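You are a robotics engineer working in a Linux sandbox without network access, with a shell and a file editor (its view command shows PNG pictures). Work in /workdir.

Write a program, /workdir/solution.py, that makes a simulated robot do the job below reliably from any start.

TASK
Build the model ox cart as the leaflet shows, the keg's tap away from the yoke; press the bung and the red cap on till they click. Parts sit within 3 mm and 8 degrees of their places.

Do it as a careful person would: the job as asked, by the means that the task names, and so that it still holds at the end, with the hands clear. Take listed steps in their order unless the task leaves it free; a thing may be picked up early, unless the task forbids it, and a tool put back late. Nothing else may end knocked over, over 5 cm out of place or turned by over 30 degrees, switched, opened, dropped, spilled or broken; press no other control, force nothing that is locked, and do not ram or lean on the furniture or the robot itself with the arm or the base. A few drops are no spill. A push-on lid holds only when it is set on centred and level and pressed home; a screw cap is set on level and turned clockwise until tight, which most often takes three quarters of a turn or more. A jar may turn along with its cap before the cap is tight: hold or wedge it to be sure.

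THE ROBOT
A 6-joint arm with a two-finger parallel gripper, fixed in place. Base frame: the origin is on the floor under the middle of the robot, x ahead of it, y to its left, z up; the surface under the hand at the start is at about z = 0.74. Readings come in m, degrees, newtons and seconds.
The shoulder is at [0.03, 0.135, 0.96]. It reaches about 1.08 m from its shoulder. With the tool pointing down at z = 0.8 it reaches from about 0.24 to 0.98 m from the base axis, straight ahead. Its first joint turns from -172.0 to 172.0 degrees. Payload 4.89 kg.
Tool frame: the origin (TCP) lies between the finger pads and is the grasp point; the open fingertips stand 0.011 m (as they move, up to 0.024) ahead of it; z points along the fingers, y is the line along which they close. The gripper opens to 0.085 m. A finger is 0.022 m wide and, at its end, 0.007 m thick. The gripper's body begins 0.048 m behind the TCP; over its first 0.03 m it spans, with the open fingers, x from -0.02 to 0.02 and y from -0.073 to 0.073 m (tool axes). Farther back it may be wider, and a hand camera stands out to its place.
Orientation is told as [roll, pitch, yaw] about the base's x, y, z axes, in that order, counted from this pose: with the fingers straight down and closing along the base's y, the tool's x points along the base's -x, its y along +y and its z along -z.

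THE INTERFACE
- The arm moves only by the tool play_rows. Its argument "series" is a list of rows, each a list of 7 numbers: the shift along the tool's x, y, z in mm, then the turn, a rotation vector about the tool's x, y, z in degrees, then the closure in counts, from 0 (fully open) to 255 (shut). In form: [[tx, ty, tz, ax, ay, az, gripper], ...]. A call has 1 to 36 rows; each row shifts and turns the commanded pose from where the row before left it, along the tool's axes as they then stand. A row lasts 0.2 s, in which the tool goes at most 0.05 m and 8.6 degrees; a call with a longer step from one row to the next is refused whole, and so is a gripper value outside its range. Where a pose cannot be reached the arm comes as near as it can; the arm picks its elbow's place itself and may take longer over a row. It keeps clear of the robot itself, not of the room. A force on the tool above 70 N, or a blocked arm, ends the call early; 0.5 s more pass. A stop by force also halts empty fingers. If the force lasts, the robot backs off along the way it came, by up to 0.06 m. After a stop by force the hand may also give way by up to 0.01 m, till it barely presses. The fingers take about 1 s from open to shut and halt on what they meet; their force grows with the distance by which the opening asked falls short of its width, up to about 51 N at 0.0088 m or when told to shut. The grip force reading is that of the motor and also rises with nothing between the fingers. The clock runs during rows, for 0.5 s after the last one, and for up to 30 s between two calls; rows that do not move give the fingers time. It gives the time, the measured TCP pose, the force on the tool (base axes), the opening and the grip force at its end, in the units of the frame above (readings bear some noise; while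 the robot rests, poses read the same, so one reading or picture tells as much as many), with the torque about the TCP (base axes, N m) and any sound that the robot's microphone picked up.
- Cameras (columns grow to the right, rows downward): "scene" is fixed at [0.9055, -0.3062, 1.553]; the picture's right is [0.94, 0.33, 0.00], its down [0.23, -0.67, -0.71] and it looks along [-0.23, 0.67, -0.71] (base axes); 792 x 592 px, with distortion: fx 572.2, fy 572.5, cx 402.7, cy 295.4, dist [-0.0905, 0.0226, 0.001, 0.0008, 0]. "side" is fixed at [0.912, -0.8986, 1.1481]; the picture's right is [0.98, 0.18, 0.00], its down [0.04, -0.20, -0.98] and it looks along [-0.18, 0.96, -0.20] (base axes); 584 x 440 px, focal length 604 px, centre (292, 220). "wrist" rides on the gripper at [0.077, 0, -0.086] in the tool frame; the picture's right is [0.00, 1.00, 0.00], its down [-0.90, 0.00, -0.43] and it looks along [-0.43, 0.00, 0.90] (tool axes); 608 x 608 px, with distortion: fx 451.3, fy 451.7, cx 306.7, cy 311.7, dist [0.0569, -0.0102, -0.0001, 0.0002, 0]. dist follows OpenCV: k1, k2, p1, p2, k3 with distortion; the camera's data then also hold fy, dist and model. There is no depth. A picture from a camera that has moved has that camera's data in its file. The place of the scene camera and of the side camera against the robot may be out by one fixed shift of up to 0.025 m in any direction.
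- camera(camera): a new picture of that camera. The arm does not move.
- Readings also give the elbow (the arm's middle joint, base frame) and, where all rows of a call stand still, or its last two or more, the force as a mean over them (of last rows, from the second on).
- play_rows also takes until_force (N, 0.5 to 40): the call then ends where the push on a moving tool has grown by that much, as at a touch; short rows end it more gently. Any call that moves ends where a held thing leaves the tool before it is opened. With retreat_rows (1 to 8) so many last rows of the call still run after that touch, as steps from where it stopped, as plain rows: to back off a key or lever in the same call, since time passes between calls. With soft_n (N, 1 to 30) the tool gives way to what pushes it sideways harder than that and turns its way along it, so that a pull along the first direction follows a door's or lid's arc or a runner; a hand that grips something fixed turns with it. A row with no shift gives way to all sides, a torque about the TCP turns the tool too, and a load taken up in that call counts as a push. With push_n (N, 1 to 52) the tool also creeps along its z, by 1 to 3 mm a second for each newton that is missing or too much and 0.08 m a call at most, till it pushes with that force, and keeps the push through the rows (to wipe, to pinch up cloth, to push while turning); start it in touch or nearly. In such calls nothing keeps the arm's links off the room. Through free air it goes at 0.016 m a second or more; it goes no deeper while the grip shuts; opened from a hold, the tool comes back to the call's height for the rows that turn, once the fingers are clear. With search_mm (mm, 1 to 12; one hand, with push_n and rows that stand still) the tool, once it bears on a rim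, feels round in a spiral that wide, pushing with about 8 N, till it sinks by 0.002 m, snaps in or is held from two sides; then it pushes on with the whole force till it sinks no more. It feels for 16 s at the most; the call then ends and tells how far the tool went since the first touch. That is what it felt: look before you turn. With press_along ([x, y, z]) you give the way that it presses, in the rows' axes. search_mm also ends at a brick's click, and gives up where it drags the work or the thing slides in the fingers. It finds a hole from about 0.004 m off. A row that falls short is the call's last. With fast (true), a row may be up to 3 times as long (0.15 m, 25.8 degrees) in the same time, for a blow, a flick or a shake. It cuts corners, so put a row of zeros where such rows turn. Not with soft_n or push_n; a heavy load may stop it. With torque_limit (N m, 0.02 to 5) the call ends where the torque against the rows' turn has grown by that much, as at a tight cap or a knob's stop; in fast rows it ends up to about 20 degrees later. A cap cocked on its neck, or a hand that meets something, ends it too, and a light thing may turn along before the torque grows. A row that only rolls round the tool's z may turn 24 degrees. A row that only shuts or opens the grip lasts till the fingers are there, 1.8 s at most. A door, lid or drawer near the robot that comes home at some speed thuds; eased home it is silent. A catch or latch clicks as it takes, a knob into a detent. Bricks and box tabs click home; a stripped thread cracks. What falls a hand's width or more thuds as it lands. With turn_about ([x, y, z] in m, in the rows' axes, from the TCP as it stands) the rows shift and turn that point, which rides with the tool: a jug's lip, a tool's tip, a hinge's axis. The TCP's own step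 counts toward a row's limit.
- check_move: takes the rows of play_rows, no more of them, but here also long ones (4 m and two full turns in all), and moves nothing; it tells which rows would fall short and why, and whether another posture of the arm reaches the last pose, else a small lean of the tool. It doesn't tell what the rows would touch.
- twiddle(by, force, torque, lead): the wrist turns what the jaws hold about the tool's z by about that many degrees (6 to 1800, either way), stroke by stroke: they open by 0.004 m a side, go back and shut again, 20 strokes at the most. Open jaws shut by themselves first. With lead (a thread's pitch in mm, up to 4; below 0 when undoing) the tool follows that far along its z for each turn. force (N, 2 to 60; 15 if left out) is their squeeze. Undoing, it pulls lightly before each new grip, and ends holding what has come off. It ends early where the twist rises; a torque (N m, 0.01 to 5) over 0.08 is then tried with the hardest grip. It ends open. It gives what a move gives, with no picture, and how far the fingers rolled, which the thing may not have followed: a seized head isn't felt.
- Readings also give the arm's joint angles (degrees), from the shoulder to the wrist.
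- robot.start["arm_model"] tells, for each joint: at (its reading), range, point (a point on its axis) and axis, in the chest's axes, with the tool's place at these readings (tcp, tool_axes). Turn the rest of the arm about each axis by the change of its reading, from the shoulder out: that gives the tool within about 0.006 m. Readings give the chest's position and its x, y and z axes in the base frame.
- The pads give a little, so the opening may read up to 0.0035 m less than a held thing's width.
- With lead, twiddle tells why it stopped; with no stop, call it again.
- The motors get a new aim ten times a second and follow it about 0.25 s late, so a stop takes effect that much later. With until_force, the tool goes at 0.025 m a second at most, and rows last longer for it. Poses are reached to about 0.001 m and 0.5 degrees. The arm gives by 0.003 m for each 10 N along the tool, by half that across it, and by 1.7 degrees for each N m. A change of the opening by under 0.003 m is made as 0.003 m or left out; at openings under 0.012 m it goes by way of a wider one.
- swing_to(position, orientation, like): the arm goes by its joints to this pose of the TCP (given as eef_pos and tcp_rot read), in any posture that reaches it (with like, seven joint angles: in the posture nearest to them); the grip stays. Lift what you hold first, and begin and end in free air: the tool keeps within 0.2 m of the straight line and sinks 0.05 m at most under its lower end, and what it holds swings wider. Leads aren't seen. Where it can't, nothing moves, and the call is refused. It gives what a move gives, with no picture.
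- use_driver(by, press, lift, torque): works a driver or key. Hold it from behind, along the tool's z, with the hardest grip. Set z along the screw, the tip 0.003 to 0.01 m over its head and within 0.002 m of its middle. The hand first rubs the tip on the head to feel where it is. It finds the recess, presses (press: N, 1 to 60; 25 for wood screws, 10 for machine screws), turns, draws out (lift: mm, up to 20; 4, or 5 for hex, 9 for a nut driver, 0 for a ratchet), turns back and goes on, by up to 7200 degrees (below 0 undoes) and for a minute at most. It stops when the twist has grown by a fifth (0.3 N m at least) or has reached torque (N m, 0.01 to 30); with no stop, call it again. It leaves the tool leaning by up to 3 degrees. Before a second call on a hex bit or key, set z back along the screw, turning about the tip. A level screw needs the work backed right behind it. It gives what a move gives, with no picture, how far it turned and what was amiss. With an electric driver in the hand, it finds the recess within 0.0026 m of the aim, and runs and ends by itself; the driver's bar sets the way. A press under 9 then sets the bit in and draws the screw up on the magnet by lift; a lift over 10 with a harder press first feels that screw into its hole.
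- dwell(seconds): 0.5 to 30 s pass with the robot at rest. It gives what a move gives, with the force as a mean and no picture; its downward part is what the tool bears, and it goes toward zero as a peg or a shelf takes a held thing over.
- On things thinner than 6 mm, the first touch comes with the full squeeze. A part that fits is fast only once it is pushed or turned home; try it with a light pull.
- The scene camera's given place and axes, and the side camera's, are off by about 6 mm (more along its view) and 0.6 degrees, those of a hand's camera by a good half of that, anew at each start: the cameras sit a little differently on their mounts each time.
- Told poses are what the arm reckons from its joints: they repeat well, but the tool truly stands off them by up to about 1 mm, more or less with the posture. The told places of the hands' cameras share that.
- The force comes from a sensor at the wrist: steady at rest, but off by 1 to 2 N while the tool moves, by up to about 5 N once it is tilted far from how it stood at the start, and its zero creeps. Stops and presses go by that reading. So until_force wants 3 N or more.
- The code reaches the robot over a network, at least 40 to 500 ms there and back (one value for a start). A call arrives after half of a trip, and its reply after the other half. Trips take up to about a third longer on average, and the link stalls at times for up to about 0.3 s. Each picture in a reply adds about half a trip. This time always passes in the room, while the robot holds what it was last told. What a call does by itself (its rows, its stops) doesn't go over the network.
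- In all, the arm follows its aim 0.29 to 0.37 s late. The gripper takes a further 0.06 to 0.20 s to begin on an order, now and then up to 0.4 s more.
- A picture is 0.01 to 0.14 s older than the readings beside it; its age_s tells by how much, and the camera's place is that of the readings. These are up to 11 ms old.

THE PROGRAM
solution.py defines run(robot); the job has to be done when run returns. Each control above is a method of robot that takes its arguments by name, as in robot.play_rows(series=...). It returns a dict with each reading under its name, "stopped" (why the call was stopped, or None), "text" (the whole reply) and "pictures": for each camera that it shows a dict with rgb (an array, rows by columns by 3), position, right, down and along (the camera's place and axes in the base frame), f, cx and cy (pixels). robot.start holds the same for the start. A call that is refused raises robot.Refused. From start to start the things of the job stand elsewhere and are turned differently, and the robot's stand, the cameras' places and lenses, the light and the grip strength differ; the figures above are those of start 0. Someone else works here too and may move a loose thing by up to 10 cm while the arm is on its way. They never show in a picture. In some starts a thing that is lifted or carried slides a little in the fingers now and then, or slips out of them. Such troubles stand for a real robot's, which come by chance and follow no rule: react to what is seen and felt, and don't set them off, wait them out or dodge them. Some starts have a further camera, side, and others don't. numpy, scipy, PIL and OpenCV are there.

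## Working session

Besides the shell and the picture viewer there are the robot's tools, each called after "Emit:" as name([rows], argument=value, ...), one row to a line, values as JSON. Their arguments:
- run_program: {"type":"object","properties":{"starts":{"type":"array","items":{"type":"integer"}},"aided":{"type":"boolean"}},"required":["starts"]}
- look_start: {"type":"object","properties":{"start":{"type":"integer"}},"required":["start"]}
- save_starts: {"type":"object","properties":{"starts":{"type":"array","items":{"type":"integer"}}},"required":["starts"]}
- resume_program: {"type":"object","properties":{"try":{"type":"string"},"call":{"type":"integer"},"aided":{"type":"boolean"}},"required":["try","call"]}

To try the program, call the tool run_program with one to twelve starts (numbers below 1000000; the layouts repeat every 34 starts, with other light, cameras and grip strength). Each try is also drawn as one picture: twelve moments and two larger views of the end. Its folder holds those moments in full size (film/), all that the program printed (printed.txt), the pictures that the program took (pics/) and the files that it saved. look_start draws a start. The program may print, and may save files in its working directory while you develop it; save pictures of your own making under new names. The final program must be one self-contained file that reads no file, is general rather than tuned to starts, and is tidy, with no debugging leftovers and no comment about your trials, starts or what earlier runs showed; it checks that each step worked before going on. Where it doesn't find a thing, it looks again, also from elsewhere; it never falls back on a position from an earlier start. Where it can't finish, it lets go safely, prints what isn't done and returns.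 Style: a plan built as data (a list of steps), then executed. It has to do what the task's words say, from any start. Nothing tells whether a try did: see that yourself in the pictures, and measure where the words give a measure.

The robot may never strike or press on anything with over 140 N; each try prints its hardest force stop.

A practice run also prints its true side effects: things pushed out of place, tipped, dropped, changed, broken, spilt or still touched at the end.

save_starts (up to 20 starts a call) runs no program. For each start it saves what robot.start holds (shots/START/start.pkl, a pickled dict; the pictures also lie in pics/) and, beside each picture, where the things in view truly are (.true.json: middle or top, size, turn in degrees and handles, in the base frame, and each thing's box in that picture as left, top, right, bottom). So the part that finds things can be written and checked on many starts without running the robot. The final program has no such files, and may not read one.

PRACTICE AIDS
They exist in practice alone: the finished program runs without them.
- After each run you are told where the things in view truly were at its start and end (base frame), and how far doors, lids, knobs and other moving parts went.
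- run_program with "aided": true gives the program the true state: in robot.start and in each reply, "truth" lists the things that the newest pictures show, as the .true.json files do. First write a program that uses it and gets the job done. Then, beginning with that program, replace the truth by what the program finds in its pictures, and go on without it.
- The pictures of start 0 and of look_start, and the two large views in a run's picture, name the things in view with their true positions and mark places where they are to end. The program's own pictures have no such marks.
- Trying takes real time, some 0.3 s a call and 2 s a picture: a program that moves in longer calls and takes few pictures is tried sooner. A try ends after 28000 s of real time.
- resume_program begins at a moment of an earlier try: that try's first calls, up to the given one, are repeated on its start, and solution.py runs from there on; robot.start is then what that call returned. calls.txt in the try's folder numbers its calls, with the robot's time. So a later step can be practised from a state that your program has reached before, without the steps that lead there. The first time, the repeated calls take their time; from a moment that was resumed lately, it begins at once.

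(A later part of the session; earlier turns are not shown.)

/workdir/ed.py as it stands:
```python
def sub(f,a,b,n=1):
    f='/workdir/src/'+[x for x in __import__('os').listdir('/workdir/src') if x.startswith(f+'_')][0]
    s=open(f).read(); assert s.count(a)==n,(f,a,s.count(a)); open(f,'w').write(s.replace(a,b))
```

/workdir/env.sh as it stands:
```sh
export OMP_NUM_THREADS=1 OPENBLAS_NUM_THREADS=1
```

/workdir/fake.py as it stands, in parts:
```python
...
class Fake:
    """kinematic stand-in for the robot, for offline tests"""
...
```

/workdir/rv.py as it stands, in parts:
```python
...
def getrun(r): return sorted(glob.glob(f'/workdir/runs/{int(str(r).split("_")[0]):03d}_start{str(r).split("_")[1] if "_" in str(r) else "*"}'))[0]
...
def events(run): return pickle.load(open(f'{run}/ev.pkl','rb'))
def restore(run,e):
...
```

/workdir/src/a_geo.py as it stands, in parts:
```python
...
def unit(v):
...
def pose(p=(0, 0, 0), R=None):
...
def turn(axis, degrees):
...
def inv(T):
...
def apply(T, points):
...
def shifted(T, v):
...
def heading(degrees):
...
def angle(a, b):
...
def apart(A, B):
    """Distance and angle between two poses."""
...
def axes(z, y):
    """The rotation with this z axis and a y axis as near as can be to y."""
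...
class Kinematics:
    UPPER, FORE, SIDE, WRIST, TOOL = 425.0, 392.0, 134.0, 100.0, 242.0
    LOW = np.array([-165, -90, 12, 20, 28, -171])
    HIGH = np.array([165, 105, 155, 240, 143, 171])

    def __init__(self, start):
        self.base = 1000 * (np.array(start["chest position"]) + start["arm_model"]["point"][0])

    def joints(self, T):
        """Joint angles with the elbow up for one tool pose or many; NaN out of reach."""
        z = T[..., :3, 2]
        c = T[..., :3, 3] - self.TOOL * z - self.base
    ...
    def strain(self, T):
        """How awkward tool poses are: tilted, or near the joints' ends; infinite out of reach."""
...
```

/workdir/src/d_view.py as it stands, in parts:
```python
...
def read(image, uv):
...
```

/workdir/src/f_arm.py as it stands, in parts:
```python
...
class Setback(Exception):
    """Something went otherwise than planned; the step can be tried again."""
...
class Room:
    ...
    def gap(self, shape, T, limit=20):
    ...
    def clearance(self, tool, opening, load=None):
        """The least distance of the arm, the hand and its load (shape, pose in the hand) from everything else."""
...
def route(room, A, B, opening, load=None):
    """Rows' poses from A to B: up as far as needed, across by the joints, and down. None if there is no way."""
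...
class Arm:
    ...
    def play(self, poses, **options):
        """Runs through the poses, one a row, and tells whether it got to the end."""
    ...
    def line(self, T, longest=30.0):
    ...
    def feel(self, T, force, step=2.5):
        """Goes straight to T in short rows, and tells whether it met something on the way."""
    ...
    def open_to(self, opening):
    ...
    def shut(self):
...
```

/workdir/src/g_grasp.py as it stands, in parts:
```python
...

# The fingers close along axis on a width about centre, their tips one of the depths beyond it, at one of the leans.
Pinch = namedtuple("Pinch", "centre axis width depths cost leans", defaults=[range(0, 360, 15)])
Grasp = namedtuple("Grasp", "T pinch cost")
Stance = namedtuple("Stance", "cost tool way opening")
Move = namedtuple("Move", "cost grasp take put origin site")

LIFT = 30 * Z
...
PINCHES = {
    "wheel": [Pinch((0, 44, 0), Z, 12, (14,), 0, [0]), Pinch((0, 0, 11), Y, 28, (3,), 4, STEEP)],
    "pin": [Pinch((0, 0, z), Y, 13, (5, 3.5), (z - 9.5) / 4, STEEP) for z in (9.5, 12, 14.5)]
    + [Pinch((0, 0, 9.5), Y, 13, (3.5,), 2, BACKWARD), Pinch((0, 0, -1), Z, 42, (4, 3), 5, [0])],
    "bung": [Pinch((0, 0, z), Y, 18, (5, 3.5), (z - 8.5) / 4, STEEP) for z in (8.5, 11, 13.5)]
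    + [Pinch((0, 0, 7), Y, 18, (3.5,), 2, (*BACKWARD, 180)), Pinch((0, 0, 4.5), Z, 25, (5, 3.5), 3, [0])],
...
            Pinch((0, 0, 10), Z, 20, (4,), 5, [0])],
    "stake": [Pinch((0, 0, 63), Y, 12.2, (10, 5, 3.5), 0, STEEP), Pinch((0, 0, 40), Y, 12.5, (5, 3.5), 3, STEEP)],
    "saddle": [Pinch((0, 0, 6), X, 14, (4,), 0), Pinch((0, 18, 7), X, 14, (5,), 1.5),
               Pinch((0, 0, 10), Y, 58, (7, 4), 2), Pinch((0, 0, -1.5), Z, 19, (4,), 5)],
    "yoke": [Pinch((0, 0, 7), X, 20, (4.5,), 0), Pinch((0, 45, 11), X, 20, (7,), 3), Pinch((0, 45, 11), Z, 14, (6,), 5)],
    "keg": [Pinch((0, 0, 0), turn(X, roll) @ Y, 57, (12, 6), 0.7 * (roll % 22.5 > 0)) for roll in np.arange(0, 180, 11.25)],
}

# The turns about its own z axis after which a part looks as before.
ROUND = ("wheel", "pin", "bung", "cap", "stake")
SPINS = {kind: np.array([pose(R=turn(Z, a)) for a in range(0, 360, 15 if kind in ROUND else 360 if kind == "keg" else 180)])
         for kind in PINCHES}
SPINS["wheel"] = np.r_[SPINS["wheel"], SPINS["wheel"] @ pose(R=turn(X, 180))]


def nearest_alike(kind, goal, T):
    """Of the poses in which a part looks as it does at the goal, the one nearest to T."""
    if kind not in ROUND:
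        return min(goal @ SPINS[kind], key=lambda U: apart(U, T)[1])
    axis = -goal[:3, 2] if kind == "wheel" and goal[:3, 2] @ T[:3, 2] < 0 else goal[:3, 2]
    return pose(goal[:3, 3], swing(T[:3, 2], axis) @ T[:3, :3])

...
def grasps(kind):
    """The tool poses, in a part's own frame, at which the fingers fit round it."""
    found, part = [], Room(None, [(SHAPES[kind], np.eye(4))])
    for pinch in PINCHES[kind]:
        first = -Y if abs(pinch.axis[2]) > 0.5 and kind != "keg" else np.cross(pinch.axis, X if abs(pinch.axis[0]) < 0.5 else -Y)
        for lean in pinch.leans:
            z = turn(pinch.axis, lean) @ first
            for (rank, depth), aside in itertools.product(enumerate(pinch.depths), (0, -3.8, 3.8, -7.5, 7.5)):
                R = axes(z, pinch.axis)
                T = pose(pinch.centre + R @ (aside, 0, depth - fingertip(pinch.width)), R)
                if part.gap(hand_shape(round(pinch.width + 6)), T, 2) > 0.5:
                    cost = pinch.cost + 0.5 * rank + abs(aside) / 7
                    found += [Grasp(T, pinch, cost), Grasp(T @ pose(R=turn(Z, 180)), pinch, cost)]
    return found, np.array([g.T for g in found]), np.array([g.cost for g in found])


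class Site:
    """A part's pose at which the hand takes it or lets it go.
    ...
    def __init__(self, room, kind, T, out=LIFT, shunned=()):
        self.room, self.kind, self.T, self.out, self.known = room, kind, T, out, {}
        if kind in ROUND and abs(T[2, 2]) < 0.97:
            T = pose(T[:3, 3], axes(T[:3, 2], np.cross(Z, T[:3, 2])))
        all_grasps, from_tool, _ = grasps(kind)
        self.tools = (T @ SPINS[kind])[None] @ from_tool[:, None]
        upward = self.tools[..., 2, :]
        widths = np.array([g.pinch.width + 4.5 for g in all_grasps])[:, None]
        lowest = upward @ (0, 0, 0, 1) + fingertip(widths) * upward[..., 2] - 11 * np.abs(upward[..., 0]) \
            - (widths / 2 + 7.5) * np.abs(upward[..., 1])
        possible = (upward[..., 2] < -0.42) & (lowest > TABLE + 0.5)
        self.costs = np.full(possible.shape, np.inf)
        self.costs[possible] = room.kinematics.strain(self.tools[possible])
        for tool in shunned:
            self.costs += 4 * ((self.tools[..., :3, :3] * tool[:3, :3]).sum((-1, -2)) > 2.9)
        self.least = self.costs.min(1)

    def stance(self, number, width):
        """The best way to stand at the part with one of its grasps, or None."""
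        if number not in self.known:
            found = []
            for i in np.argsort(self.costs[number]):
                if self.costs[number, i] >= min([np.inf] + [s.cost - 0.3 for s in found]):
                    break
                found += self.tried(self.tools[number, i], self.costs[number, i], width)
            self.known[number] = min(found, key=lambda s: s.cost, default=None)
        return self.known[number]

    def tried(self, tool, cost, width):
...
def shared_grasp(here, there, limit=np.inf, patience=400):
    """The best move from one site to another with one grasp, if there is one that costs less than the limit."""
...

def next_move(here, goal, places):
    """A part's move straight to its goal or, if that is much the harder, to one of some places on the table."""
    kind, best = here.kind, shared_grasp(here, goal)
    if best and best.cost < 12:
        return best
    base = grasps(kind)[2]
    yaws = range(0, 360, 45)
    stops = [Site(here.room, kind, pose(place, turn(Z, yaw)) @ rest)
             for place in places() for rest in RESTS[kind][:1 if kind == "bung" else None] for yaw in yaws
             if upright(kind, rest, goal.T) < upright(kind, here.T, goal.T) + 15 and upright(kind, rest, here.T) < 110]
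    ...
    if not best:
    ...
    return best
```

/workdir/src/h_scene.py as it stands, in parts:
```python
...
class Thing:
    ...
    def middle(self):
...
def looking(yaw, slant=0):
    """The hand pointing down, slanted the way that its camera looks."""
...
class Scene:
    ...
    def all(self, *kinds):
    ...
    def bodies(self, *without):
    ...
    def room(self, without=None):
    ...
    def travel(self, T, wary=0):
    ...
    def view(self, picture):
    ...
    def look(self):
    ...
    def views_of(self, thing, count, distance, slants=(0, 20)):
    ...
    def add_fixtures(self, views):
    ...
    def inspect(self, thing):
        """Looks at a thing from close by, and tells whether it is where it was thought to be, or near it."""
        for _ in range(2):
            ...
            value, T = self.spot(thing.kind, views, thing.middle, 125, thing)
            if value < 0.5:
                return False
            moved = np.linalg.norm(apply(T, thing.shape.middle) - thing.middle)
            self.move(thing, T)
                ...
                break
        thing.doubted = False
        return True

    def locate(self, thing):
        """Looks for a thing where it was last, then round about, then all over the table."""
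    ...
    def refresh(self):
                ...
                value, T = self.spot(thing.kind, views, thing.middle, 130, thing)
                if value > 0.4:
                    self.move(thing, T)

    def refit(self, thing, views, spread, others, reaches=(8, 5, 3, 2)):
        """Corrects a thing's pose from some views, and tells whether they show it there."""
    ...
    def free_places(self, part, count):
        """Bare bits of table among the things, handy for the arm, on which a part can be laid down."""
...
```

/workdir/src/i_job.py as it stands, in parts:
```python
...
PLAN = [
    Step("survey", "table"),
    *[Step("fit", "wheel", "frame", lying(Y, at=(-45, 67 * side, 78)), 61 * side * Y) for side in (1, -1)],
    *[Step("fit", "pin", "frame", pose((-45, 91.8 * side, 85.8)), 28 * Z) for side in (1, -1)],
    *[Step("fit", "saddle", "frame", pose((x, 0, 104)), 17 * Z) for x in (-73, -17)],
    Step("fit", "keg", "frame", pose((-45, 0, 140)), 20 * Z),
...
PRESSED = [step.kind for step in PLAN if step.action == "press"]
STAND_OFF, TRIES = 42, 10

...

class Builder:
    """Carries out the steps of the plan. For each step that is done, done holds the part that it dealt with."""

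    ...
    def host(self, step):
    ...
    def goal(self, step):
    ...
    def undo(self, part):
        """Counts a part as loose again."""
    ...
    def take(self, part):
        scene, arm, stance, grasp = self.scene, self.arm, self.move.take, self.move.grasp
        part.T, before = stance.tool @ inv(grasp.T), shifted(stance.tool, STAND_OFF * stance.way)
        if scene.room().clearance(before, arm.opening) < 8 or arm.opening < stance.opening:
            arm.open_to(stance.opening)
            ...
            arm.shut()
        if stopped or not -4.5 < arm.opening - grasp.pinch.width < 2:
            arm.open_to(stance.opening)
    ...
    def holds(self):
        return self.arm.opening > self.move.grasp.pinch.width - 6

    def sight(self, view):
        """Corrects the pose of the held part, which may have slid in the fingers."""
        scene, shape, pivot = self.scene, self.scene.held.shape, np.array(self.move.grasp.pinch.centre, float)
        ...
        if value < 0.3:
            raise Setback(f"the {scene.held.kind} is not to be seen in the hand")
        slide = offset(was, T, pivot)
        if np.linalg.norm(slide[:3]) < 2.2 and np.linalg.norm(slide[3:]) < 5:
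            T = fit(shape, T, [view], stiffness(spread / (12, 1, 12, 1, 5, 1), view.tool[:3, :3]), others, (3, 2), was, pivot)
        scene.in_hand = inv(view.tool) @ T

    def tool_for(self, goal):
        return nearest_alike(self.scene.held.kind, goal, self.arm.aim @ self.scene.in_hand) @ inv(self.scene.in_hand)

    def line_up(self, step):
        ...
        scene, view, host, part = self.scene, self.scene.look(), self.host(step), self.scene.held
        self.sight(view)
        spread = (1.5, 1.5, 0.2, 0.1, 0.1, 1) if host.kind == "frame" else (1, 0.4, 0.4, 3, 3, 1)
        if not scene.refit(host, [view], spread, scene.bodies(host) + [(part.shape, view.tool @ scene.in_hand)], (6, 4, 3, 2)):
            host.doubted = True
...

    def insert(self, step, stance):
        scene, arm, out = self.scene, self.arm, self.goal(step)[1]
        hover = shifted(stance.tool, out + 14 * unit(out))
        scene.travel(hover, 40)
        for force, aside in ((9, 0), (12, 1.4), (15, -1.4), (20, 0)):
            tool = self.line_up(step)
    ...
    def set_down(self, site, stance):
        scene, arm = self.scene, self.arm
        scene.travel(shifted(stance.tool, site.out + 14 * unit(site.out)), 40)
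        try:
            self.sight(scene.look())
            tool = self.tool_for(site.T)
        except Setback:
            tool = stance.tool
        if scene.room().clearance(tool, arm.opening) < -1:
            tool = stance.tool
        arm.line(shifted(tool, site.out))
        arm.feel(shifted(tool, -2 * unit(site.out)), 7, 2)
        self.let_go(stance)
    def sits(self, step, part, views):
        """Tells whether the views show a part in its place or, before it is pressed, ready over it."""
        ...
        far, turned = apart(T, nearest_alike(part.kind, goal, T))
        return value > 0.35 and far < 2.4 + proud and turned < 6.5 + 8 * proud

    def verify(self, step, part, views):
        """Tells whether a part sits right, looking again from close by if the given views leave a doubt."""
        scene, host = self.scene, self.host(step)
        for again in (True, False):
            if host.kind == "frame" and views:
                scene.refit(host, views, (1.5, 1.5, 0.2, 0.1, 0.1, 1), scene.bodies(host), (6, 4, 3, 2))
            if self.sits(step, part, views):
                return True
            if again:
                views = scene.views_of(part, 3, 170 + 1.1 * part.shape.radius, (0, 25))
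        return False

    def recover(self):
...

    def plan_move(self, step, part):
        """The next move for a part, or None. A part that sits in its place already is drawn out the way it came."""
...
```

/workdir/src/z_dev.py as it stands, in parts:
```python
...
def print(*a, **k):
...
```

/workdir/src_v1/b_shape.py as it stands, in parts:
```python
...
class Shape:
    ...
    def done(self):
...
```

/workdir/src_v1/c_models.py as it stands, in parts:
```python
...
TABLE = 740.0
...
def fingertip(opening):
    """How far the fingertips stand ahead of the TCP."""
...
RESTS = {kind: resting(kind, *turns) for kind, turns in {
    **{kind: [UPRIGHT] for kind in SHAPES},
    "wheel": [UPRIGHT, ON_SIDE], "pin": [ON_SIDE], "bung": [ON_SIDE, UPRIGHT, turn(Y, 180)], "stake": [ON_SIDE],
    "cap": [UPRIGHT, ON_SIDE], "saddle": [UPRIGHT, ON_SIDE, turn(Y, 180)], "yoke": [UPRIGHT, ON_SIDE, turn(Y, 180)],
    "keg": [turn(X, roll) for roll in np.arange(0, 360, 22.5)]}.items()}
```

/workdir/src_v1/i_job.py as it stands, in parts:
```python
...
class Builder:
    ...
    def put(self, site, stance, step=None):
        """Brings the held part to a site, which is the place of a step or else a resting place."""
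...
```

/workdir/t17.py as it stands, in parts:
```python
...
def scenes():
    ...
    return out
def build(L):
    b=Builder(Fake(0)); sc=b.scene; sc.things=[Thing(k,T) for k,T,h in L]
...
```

View /workdir/v/a.png

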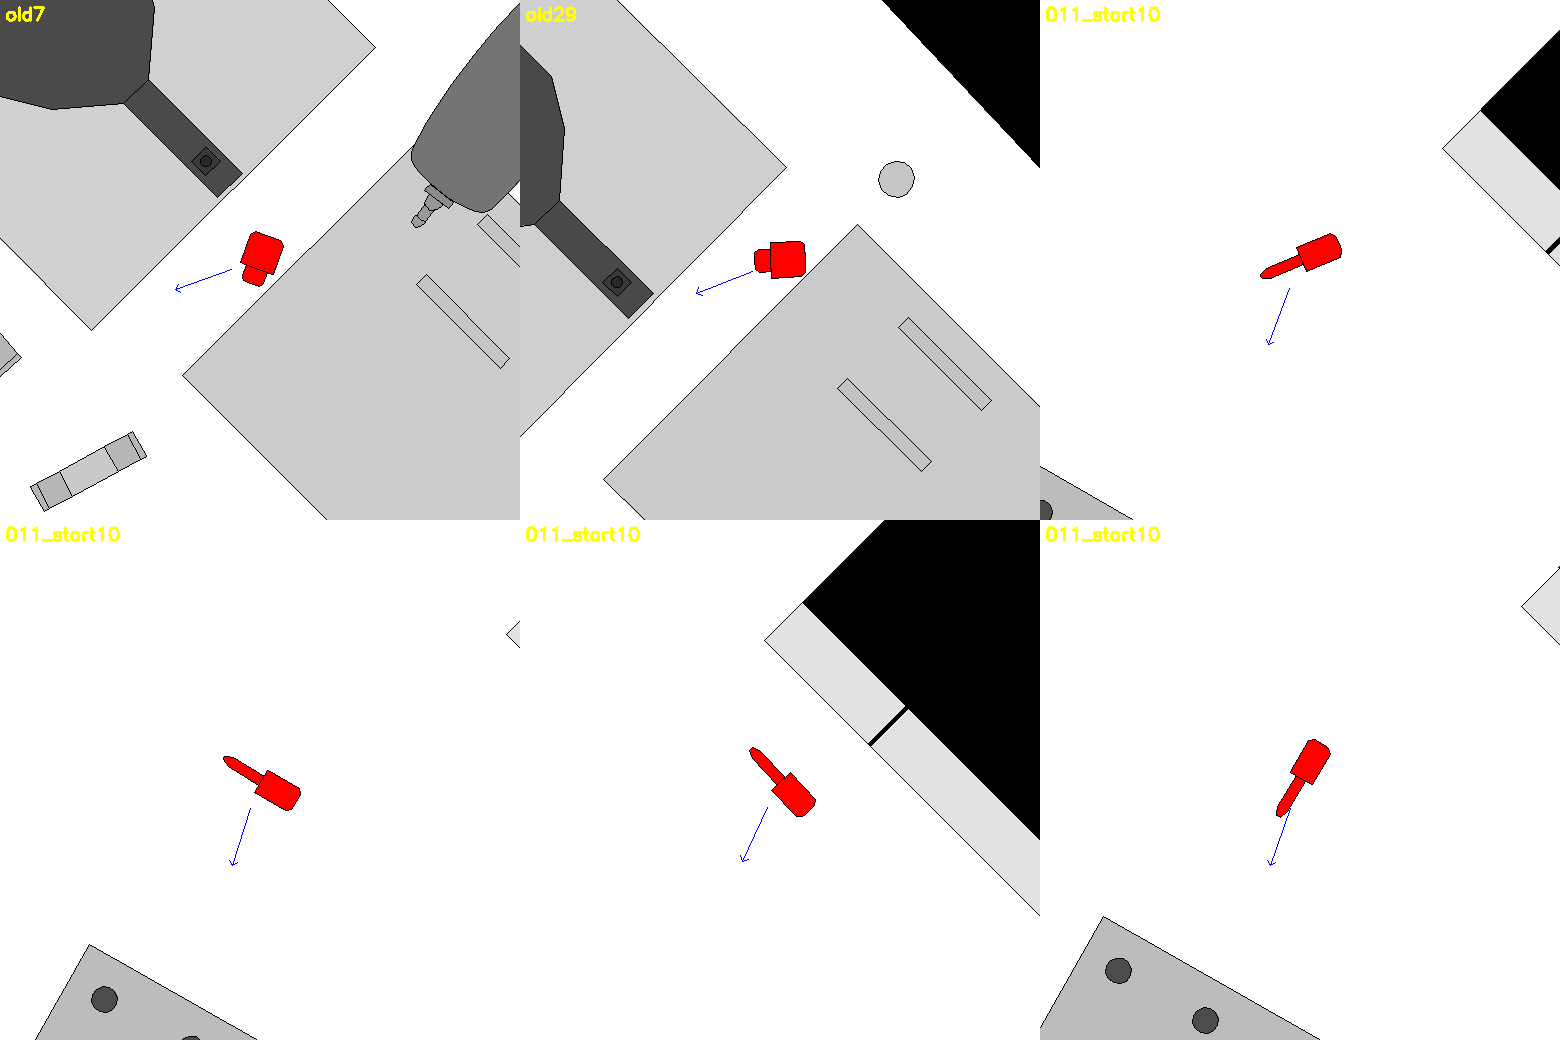

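```bash
cd /workdir && python - <<'EOF'
import re
s=open('src/g_grasp.py').read()
a=s.index('# The fingers close along'); b=s.index('# The turns about its own')
s=s[:a]+'''# The fingers close along axis on a width about centre, their tips one of the depths beyond it, at one of the leans.
# A rough pinch leaves open how the part lies in the fingers, so it only serves to fetch a part from an awkward place.
Pinch = namedtuple("Pinch", "centre axis width depths cost leans rough", defaults=[range(0, 360, 15), False])
Grasp = namedtuple("Grasp", "T pinch cost")
Stance = namedtuple("Stance", "cost tool way opening")
Move = namedtuple("Move", "cost grasp take put origin site")

LIFT = 30 * Z
STEEP, BACKWARD = (0, 15, 30, 37.5, 45, 52.5, 60, 75, 90), (105, 120, 135, 150)


def askew(z, diameter, length, skews):
    """Rough pinches, not square to its axis, of a cylinder whose middle is at z."""
    return [Pinch((0, 0, z), turn(X, sign * skew) @ Y, round(np.abs(heading(skew)) @ (diameter, length, 0)), (3.5, 2.2),
                  7 + min(skew, 90 - skew) / 10, range(45, 136, 15), True) for skew in skews for sign in (-1, 1)]


PINCHES = {
    "wheel": [Pinch((0, 44, 0), Z, 12, (14,), 0, [180]), Pinch((0, 0, 11), Y, 28, (3,), 4, STEEP)],
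    "pin": [Pinch((0, 0, z), Y, 13, (5, 3.5), (z - 9.5) / 4, STEEP) for z in (9.5, 12, 14.5)]
    + [Pinch((0, 0, 9.5), Y, 13, (3.5,), 2, BACKWARD), Pinch((0, 0, -1), Z, 42, (4, 3), 5, [0])]
    + askew(9.5, 13, 18, (12, 25, 40)) + askew(-1, 4, 42, [78]),
    "bung": [Pinch((0, 0, z), Y, 18, (5, 3.5), (z - 8.5) / 4, STEEP) for z in (8.5, 11, 13.5)]
    + [Pinch((0, 0, 7), Y, 18, (3.5,), 2, (*BACKWARD, 180)), Pinch((0, 0, 4.5), Z, 25, (5, 3.5), 3, [0])]
    + askew(7.5, 18, 15, (15, 30, 45)) + askew(5, 13, 24, (60, 75)),
    "cap": [Pinch((0, 0, 7.5), Y, 18, (5, 3.5), 0, (*STEEP, *BACKWARD, 180)), Pinch((0, 0, 11.5), Y, 18, (3.5,), 3, STEEP),
            Pinch((0, 0, 10), Z, 20, (4,), 5, [0])] + askew(8, 18, 14, (20, 45)),
    "stake": [Pinch((0, 0, 63), Y, 12.2, (10, 5, 3.5), 0, STEEP), Pinch((0, 0, 40), Y, 12.5, (5, 3.5), 3, STEEP + BACKWARD),
              Pinch((0, 0, 12), Y, 13, (3.5,), 5, (60, 90, 120))],
    "saddle": [Pinch((0, 0, 6), X, 14, (4,), 0), Pinch((0, 18, 7), X, 14, (5,), 1.5),
               Pinch((0, 0, 10), Y, 58, (7, 4), 2), Pinch((0, 0, -1.5), Z, 19, (4,), 5)],
    "yoke": [Pinch((0, 0, 7), X, 20, (4.5,), 0), Pinch((0, 45, 11), X, 20, (7,), 3), Pinch((0, 45, 11), Z, 14, (6,), 5)],
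    "keg": [Pinch((0, 0, 0), turn(X, roll) @ Y, 57, (12, 6), 0.7 * (roll % 22.5 > 0)) for roll in np.arange(0, 180, 11.25)],
}

'''+s[b:]
open('src/g_grasp.py','w').write(s)
from ed import sub
sub('g','first = -Y if abs(pinch.axis[2]) > 0.5 and kind != "keg" else np.cross','first = np.cross')
sub('g','''        all_grasps, from_tool, _ = grasps(kind)
        self.tools = (T @ SPINS[kind])[None] @ from_tool[:, None]
        upward = self.tools[..., 2, :]
        widths = np.array([g.pinch.width + 4.5 for g in all_grasps])[:, None]
''','''        all_grasps, from_tool, _ = grasps(kind)
        self.spun = T @ SPINS[kind]
        upward = self.spun[:, 2] @ from_tool
        widths, rough = np.array([(g.pinch.width + 4.5, g.pinch.rough) for g in all_grasps]).T[..., None]
''')
sub('g','''        self.costs = np.full(possible.shape, np.inf)
        self.costs[possible] = room.kinematics.strain(self.tools[possible])
        for tool in shunned:
            self.costs += 4 * ((self.tools[..., :3, :3] * tool[:3, :3]).sum((-1, -2)) > 2.9)
        self.least''','''        possible &= (rough == 0) | (np.abs(upward[..., 1]) < 0.27) & (abs(T[2, 2]) < 0.5)
        numbers, spins = np.nonzero(possible)
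        tools = self.spun[spins] @ from_tool[numbers]
        costs = room.kinematics.strain(tools) + 3 * np.maximum(tools[:, 2, :3] @ (-0.67, 0, 0.74) + 0.5, 0)
        for tool in shunned:
            costs += 4 * ((tools[:, :3, :3] * tool[:3, :3]).sum((1, 2)) > 2.9)
        self.costs = np.full(possible.shape, np.inf, np.float32)
        self.costs[possible] = costs
        self.least''')
sub('g','self.tried(self.tools[number, i], ','self.tried(self.spun[i] @ grasps(self.kind)[1][number], ')
EOF
. ./env.sh; time python t17.py 12 pin bung cap | tail -70; python -c "
from fake import *
print(Fake(0).start['arm_model']['range']); print({k:len(grasps(k)[0]) for k in PINCHES})"
```

```text
  fail 011_start10 pin [ 351. 1000.] 1059 68 leaflet
011_start18 pin [364. 912. 746.] 10.18585137734335
  fail 011_start18 pin [440. 951.] 1048 83 pin
  fail old2 pin [255. 743.] 785 20 stake rack
old3 pin [350. 937. 747.] 10.919449410139974
  fail old3 pin [340. 995.] 1052 78 stake rack
  fail old3 pin [ 345. 1001.] 1059 79 stake rack
  fail old3 pin [381. 976.] 1048 78 stake rack
  fail old3 pin [280. 951.] 992 23 stake rack
  fail old3 pin [403. 982.] 1062 77 leaflet
  fail old3 pin [382. 885.] 964 28 stake rack
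old7 bung [689. 243. 749.] 13.077795855392617
old29 bung [740. 296. 749.] 12.561952712300977
pin 312 fail 9 hard 18
bung 156 fail 0 hard 0
cap 144 fail 0 hard 0
[[-170.0, 170.0], [-95.0, 112.0], [0.0, 0.0], [2.0, 164.0], [-66.0, 273.0], [-170.0, 170.0], [-175.0, 175.0]]
{'wheel': 36, 'pin': 1600, 'bung': 2010, 'cap': 940, 'stake': 560, 'saddle': 1004, 'yoke': 350, 'keg': 5286}
real	0m18.532s
user	0m18.302s
sys	0m0.107s
```

```bash
cd /workdir && sed -i 's/143, 171\])/143, 173])/; s/28, -171\])/28, -173])/' src/a_geo.py && cat > t16.py <<'EOF'
from rv import *
run=getrun('11_4'); E=events(run); e=[e for e in E if e['pic']==27][-1]; b,sc=restore(run,e); step=PLAN[3]
part=min(sc.all('pin'),key=lambda t:t.middle[0]); K=sc.arm.kinematics
room=sc.room(part); T,out=b.goal(step); goal=Site(room,'pin',T,out); here=Site(room,'pin',part.T)
mv=shared_grasp(here,goal); print(mv.cost,mv.grasp.pinch[:3],angle(mv.put.tool[:3,2],-Z))
load=(part.shape,inv(mv.grasp.T))
A=shifted(mv.take.tool,LIFT); B=shifted(mv.put.tool,out+14*Z)
print(route(room,A,B,13,load) is not None)
for P in (A,B):
    for h in range(0,200,25): U=shifted(P,h*Z); print(h,K.joints(U).round(),round(room.clearance(U,13,load),1))
EOF
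. ./env.sh; python t16.py
```

```text
16.131351990821592 ((0, 0, 14.5), array([0., 1., 0.]), 13) 45.09916782839263
False
0 [56. 48. 74. 78. 98. -8.] 20.0
25 [56. 46. 74. 75. 98. -8.] 20.0
50 [56. 44. 73. 72. 98. -8.] 20.0
75 [56. 43. 71. 70. 98. -8.] 20.0
100 [56. 41. 70. 67. 98. -8.] 20.0
125 [56. 40. 68. 64. 98. -8.] 20
150 [56. 39. 66. 61. 98. -8.] 20
175 [56. 38. 64. 58. 98. -8.] 20
0 [  29.   72.   13.   49.   61. -147.] 4.8
25 [nan nan nan nan nan nan] -inf
50 [nan nan nan nan nan nan] -inf
75 [nan nan nan nan nan nan] -inf
100 [nan nan nan nan nan nan] -inf
125 [nan nan nan nan nan nan] -inf
150 [nan nan nan nan nan nan] -inf
175 [nan nan nan nan nan nan] -inf
```

```bash
cd /workdir && python - <<'EOF'
from ed import sub
sub('g','''def next_move(here, goal, places):
    """A part's move straight to its goal or, if that is much the harder, to one of some places on the table."""
    kind, best = here.kind, shared_grasp(here, goal)
    if best and best.cost < 12:
''','''def next_move(here, goal, places, bearable):
    """A part's move straight to its goal or, if that costs more than is bearable, to one of some places on the table."""
    kind, best = here.kind, shared_grasp(here, goal)
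    if best and best.cost < bearable:
''')
sub('h','''        """Looks at a thing from close by, and tells whether it is where it was thought to be, or near it."""''',
'''        """Looks at a thing from close by. Gives the views if it is where it was thought to be, or near it."""''')
sub('h','''            if value < 0.5:
                return False
''','''            if value < 0.5:
                return None
''')
sub('h','''        thing.doubted = False
        return True
''','''        thing.doubted = False
        return views
''')
sub('h','''                if value > 0.4:
                    self.move(thing, T)
''','''                if value > 0.4:
                    self.move(thing, T)
        self.add_fixtures(views)
''')
sub('i','''        part.T, before = stance.tool @ inv(grasp.T), shifted(stance.tool, STAND_OFF * stance.way)
''','''        part.T, before = nearest_alike(part.kind, part.T, stance.tool @ inv(grasp.T)), shifted(stance.tool, STAND_OFF * stance.way)
''')
sub('i','''not -4.5 < arm.opening - grasp.pinch.width < 2:''','''not (8 if grasp.pinch.rough else grasp.pinch.width - 4.5) < arm.opening < grasp.pinch.width + 2:''')
sub('i','''        return self.arm.opening > self.move.grasp.pinch.width - 6
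''','''        return self.arm.opening > min(self.move.grasp.pinch.width / 2, 8)
''')
sub('i','''        try:
            self.sight(scene.look())
            tool = self.tool_for(site.T)
        except Setback:
            tool = stance.tool
        if scene.room().clearance(tool, arm.opening) < -1:
            tool = stance.tool
''','''        tool = stance.tool
        if not self.move.grasp.pinch.rough and self.sight(scene.look()):
            if scene.room().clearance(self.tool_for(site.T), arm.opening) > -1:
                tool = self.tool_for(site.T)
''')
sub('i','''which may have slid in the fingers."""''','''which may have slid in the fingers, and tells whether it was seen."""''')
sub('i','''            raise Setback(f"the {scene.held.kind} is not to be seen in the hand")
''','''            return False
''')
sub('i','''        scene.in_hand = inv(view.tool) @ T

''','''        scene.in_hand = inv(view.tool) @ T
        return True

''')
sub('i','''        self.sight(view)
''','''        if not self.sight(view):
            raise Setback(f"the {part.kind} is not to be seen in the hand")
''')
sub('i','''        return value > 0.35 and far < 2.4 + proud and turned < 6.5 + 8 * proud
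''','''        most_far, most_turned = (4, 25) if proud else (2, 5.5) if part.kind == "keg" else (2.5, 7.5)
        return value > 0.35 and far < most_far and turned < most_turned
''')
sub('i','''        scene, host = self.scene, self.host(step)
        for again in (True, False):
            if host.kind == "frame" and views:
                scene.refit(host, views, (1.5, 1.5, 0.2, 0.1, 0.1, 1), scene.bodies(host), (6, 4, 3, 2))
            if self.sits(step, part, views):
                return True
            if again:
                views = scene.views_of(part, 3, 170 + 1.1 * part.shape.radius, (0, 25))
        return False
''','''        scene, host = self.scene, self.host(step)

        def shown(views):
            scene.refit(host, views, PLAY[host.kind], scene.bodies(host), (6, 4, 3, 2))
            return self.sits(step, part, views)

        return shown(views) or shown(scene.inspect(part) or [])
''')
sub('i','''        spread = (1.5, 1.5, 0.2, 0.1, 0.1, 1) if host.kind == "frame" else (1, 0.4, 0.4, 3, 3, 1)
        if not scene.refit(host, [view], spread, ''','''        if not scene.refit(host, [view], PLAY[host.kind], ''')
sub('i','''STAND_OFF, TRIES''','''# By how much a host may have moved since it was last seen, along and about the base's axes.
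PLAY = {"frame": (1.5, 1.5, 0.2, 0.1, 0.1, 1), "keg": (0.7, 0.7, 0.3, 2, 2, 0.7)}
STAND_OFF, TRIES''')
s=open('src/i_job.py').read()
a=s.index('    def plan_move'); b=s.index('    def build')
s=s[:a]+'''    def plan_move(self, step, part, bearable):
        """The next move for a part, or None. A part that is in its place already is drawn out the way it came."""
        scene, (T, out) = self.scene, self.goal(step)
        room, off = scene.room(part), (part.T - T)[:3, 3]
        engaged = np.linalg.norm(np.cross(off, unit(out))) < 6 and np.linalg.norm(off) < np.linalg.norm(out)
        lies = shifted(part.T, max(0, TABLE - apply(part.T, part.shape.corners)[:, 2].min()) * Z)
        for _ in range(6):
            here = Site(room, part.kind, lies, out if engaged else LIFT, self.shunned)
            move = next_move(here, Site(room, part.kind, T, out, self.shunned), lambda: scene.free_places(part, 3), bearable)
            if not move:
                break
            lifted, load = shifted(move.take.tool, here.out), (part.shape, inv(move.grasp.T))
            if not route(scene.room(), self.arm.aim, shifted(move.take.tool, STAND_OFF * move.take.way), move.take.opening):
                self.shunned.append(move.take.tool)
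            elif not route(room, lifted, hover(move.site, move.put), move.grasp.pinch.width, load):
                self.shunned.append(move.put.tool)
            else:
                return move

    def fit(self, number, step):
        scene = self.scene
        spares = [t for t in scene.all(step.kind) if t not in self.done.values()]
        spares.sort(key=lambda t: (bool(t.host), np.linalg.norm(t.middle - self.goal(step)[0][:3, 3])))
        for moves in range(6 + len(spares)):
            if not spares:
                raise Setback(f"the hand can't get at the {step.kind}")
            part = spares[0]
            if not part.host or part.doubted:
                scene.locate(part)
            self.move = self.plan_move(step, part, 13 + 4 * moves)
            if not self.move:
                spares.pop(0)
                continue
            self.take(part)
            if self.move.site.out is LIFT:
                self.set_down(self.move.site, self.move.put)
                continue
            self.insert(step)
            if self.verify(step, part, [scene.look()]):
                part.host = self.host(step)
                return part
        raise Setback(f"the {step.kind} is not in its place")

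    def press(self, number, step):
        scene, arm, part, fitting = self.scene, self.arm, self.done[number - 1], PLAN[number - 1]
        room, over = scene.room(part), (fingertip(0) + 8) * Z
        tools = [pose(apply(part.T, part.shape.hi * Z) + over, looking(yaw)) for yaw in range(0, 360, 15)]
        tool = min(tools, key=lambda T: arm.kinematics.strain(T) - min(room.clearance(T, 0), 10) + apart(T, arm.aim)[1] / 100)
        arm.open_to(40)
        scene.travel(shifted(tool, 20 * Z), 30)
        if not self.verify(fitting, part, [scene.look()]):
            self.undo(part)
            raise Setback(f"the {part.kind} is not where it was")
        home = nearest_alike(part.kind, self.goal(fitting)[0], part.T)
        top = apply(part.T, part.shape.hi * Z)
        lean = (apply(home, (part.shape.hi + (inv(home) @ part.T)[:3, 3]) * Z) - top) * (1, 1, 0)
        tool = pose(top + over + lean / 2, tool[:3, :3])
        scene.travel(shifted(tool, 10 * Z))
        arm.shut()
        if not arm.feel(shifted(tool, -14 * Z), 4, 2) and not arm.clicked and arm.force[2] < 2:
            arm.feel(shifted(tool, -20 * Z), 4, 2)
        if np.linalg.norm(lean) > 1.5:
            # A part that leans is stood up under a light touch; pressed as it is, it would shove its host aside.
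            arm.play([shifted(arm.aim, lean * s) for s in np.linspace(0, 1, 8)], push_n=3)
            arm.aim = arm.at
        for force in (10, 20, 32, 44, 52, 52):
            if not arm.clicked:
                arm.play([arm.aim] * 7, push_n=force)
        arm.aim = arm.at
        arm.line(shifted(arm.at, 60 * Z))
        self.done[number] = part
        if arm.clicked:
            scene.move(part, home)
            return part
        arm.open_to(40)
        if not self.verify(fitting, part, [scene.look()]):
            del self.done[number]
            raise Setback(f"the {part.kind} did not click")
        return part

    def check(self, number, step):
        """Looks over all that is fitted so far, except the saddles: they are hidden, but the keg shows how they sit."""
        scene, frame = self.scene, self.scene.all("frame")[0]
        views = scene.views_of(frame, 4, 330, (0, 20))
        if not scene.refit(frame, views, PLAY["frame"], scene.bodies(frame)):
            frame.doubted = True
            raise Setback("the frame is not where it was")
        for n, part in sorted(self.done.items()):
            if PLAN[n].action == "fit" and part.kind != "saddle" and not self.verify(PLAN[n], part, views):
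                self.undo(part)
                raise Setback(f"the {part.kind} is out of place")

'''+s[b:]
open('src/i_job.py','w').write(s)
sub('i','''    def insert(self, step, stance):
        scene, arm, out = self.scene, self.arm, self.goal(step)[1]
        hover = shifted(stance.tool, out + 14 * unit(out))
        scene.travel(hover, 40)
''','''    def insert(self, step):
        scene, arm, stance, out = self.scene, self.arm, self.move.put, self.goal(step)[1]
        scene.travel(hover(self.move.site, stance), 40)
''')
sub('i','''        scene.travel(shifted(stance.tool, site.out + 14 * unit(site.out)), 40)
''','''        scene.travel(hover(site, stance), 40)
''')
sub('i','''class Builder:''','''def hover(site, stance):
    """The tool pose at which the held part is looked at before it goes to a site."""
    return shifted(stance.tool, site.out + 14 * unit(site.out))


class Builder:''')
EOF
cat > t19.py <<'EOF'
from t17 import *
def simulate(name,L,drop=None,seed=0):
    b,sc=build(L); msg=f'{name}: '; T0=time.time(); rng=np.random.default_rng(seed); sc.mount=pose((77,0,-86),axes((-.43,0,.9),(-.9,0,-.43)))
    for number,step in enumerate(PLAN):
        if step.action!='fit': continue
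        sp=[t for t in sc.all(step.kind) if t not in b.done.values() and t.T[2,3]>700]
        if not sp: msg+=f'no {step.kind}; '; continue
        part=min(sp,key=lambda t: np.linalg.norm(t.middle-b.goal(step)[0][:3,3])); b.shunned=[]
        if drop and step.kind in drop:
            while 1:
                R=RESTS[part.kind]; T=pose(rng.uniform(500,850)*heading(rng.uniform(15,70))+TABLE*Z,turn(Z,rng.uniform(0,360)))@R[rng.integers(len(R))]
                if sc.room(part).gap(part.shape,T)>10: part.T,part.host=T,None; break
        if not drop or step.kind in drop:
          t0=time.time(); msg+=part.kind
          for k in range(7):
            mv=b.plan_move(step,part,13+4*k)
            if not mv: msg+=' NONE'; break
            tl=lambda T:angle(T[:3,2],-Z)
            msg+=f' {mv.cost:.0f}'+'r'*mv.grasp.pinch.rough + (f'({tl(mv.take.tool):.0f},{tl(mv.put.tool):.0f})' if tl(mv.take.tool)+tl(mv.put.tool)>3 else '')+'s'*len(b.shunned)
            part.T=mv.put.tool@inv(mv.grasp.T); part.host=None; sc.arm.aim=shifted(mv.put.tool,STAND_OFF*mv.put.way)
            if mv.site.out is not LIFT: break
          else: msg+=' LOOP'
          msg+=f' [{time.time()-t0:.0f}s]; ' if time.time()-t0>8 else '; '
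        part.T=b.goal(step)[0]; part.host=b.host(step); b.done[number]=part
    print(msg,round(time.time()-T0),flush=True)
if __name__=='__main__':
    S=scenes(); i=int(sys.argv[1])
    for k,(name,L) in enumerate(S):
        if k%2==i: simulate(name,L,sys.argv[2:],k)
EOF
. ./env.sh; python t19.py 0 > v/o0 2>&1 & python t19.py 1 > v/o1 2>&1; wait; cat v/o0 v/o1
```

```text
010_start12: wheel 0; wheel 0; pin 10(60,30); pin 0 10(60,30); saddle 2(15,0); saddle 2; keg 0; bung 9(53,38); stake 0; stake 0; stake 0; stake 0; stake 0; stake 0; yoke 2; cap 1;  11
011_start14: wheel 0; wheel 0; pin 0 10(60,30); pin 0 10(60,30); saddle 2; saddle 1; keg 0; bung 0 9(53,38); stake 0; stake 0; stake 0; stake 0; stake 0; stake 0; yoke 2; cap 1;  17
011_start4: wheel 0; wheel 0; pin 15(45,45); pin 11(29,30) 11(53,37); saddle 1; saddle 1; keg 0; bung 1(15,15) 9(53,37); stake 0; stake 0; stake 0; stake 0; stake 0; stake 0; yoke 2; cap 1;  15
old3: wheel 0; wheel 0; pin NONE; pin 11(45,45); saddle 1; saddle 1; keg 0; bung 2 9(53,38) [8s]; stake 0; stake 0; stake 0; stake 0; stake 0; stake 1(15,15); yoke 2; cap 1;  12
old7: wheel 0; wheel 0; pin 0 11(53,38); pin 13(52,37); saddle 1; saddle 1; keg 0(4,15); bung 10r(15,0) 10(45,45) [8s]; stake 0; stake 0; stake 0; stake 0; stake 0; stake 0; yoke 2; cap 1;  17
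old16: wheel 0; wheel 0; pin 0 10(60,30); pin 10(52,37); saddle 1; saddle 10(30,60) 1; keg 0; bung 9(30,60); stake 0; stake 0; stake 0; stake 0; stake 0; stake 0; yoke 2; cap 1;  8
old29: wheel 0; wheel 0; pin 0 10(53,37); pin 0 11(53,38); saddle 1; saddle 1; keg 0(5,15); bung NONE; stake 0; stake 0; stake 0; stake 0; stake 0; stake 0; yoke 2; cap 1;  10
011_start10: wheel 0; wheel 0; pin 11(53,37); pin 6(17,15) 10(53,38); saddle 1; saddle 1; keg 0; bung 1 9(53,37); stake 0; stake 0; stake 0; stake 0; stake 0; stake 0; yoke 2; cap 1;  15
011_start18: wheel 0; wheel 0; pin 2(15,15) 11(45,45); pin 10r(15,15) 11(45,45); saddle 1; saddle 8(45,45) 1; keg 0; bung 2 9(53,38); stake 0; stake 0; stake 0; stake 0; stake 1; stake 0; yoke 3; cap 3(15,15);  13
old2: wheel 0; wheel 0; pin 3(15,15) 13(45,45); pin 0 10(53,38); saddle 1; saddle 1; keg 0(4,15); bung 9(30,60); stake 0; stake 0; stake 0; stake 0; stake 0; stake 0; yoke 2; cap 1;  9
old5: wheel 0; wheel 0; pin 10(60,30); pin 0 10(53,37); saddle 2; saddle 4(15,15); keg 4(35,34) 4(19,37) 1(27,15) 1(23,22); bung 0 10(45,45); stake 0; stake 0; stake 0; stake 0; stake 0; stake 0; yoke 2; cap 1;  19
old13: wheel 0; wheel 0; pin 0 9(60,30); pin 0 10(60,30); saddle 1(12,0); saddle 1; keg 0; bung 0 9(60,30); stake 0; stake 0; stake 0; stake 0; stake 0; stake 0; yoke 2; cap 2;  16
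old21: wheel 0; wheel 0; pin NONE; pin 10(53,37); saddle 1; saddle 1; keg 4(11,34) 1(23,23) 1(23,23); bung 9(60,30); stake 0; stake 1(15,15); stake 0; stake 1(15,15); stake 1; stake 1(15,15); yoke 2; no cap;  8
```

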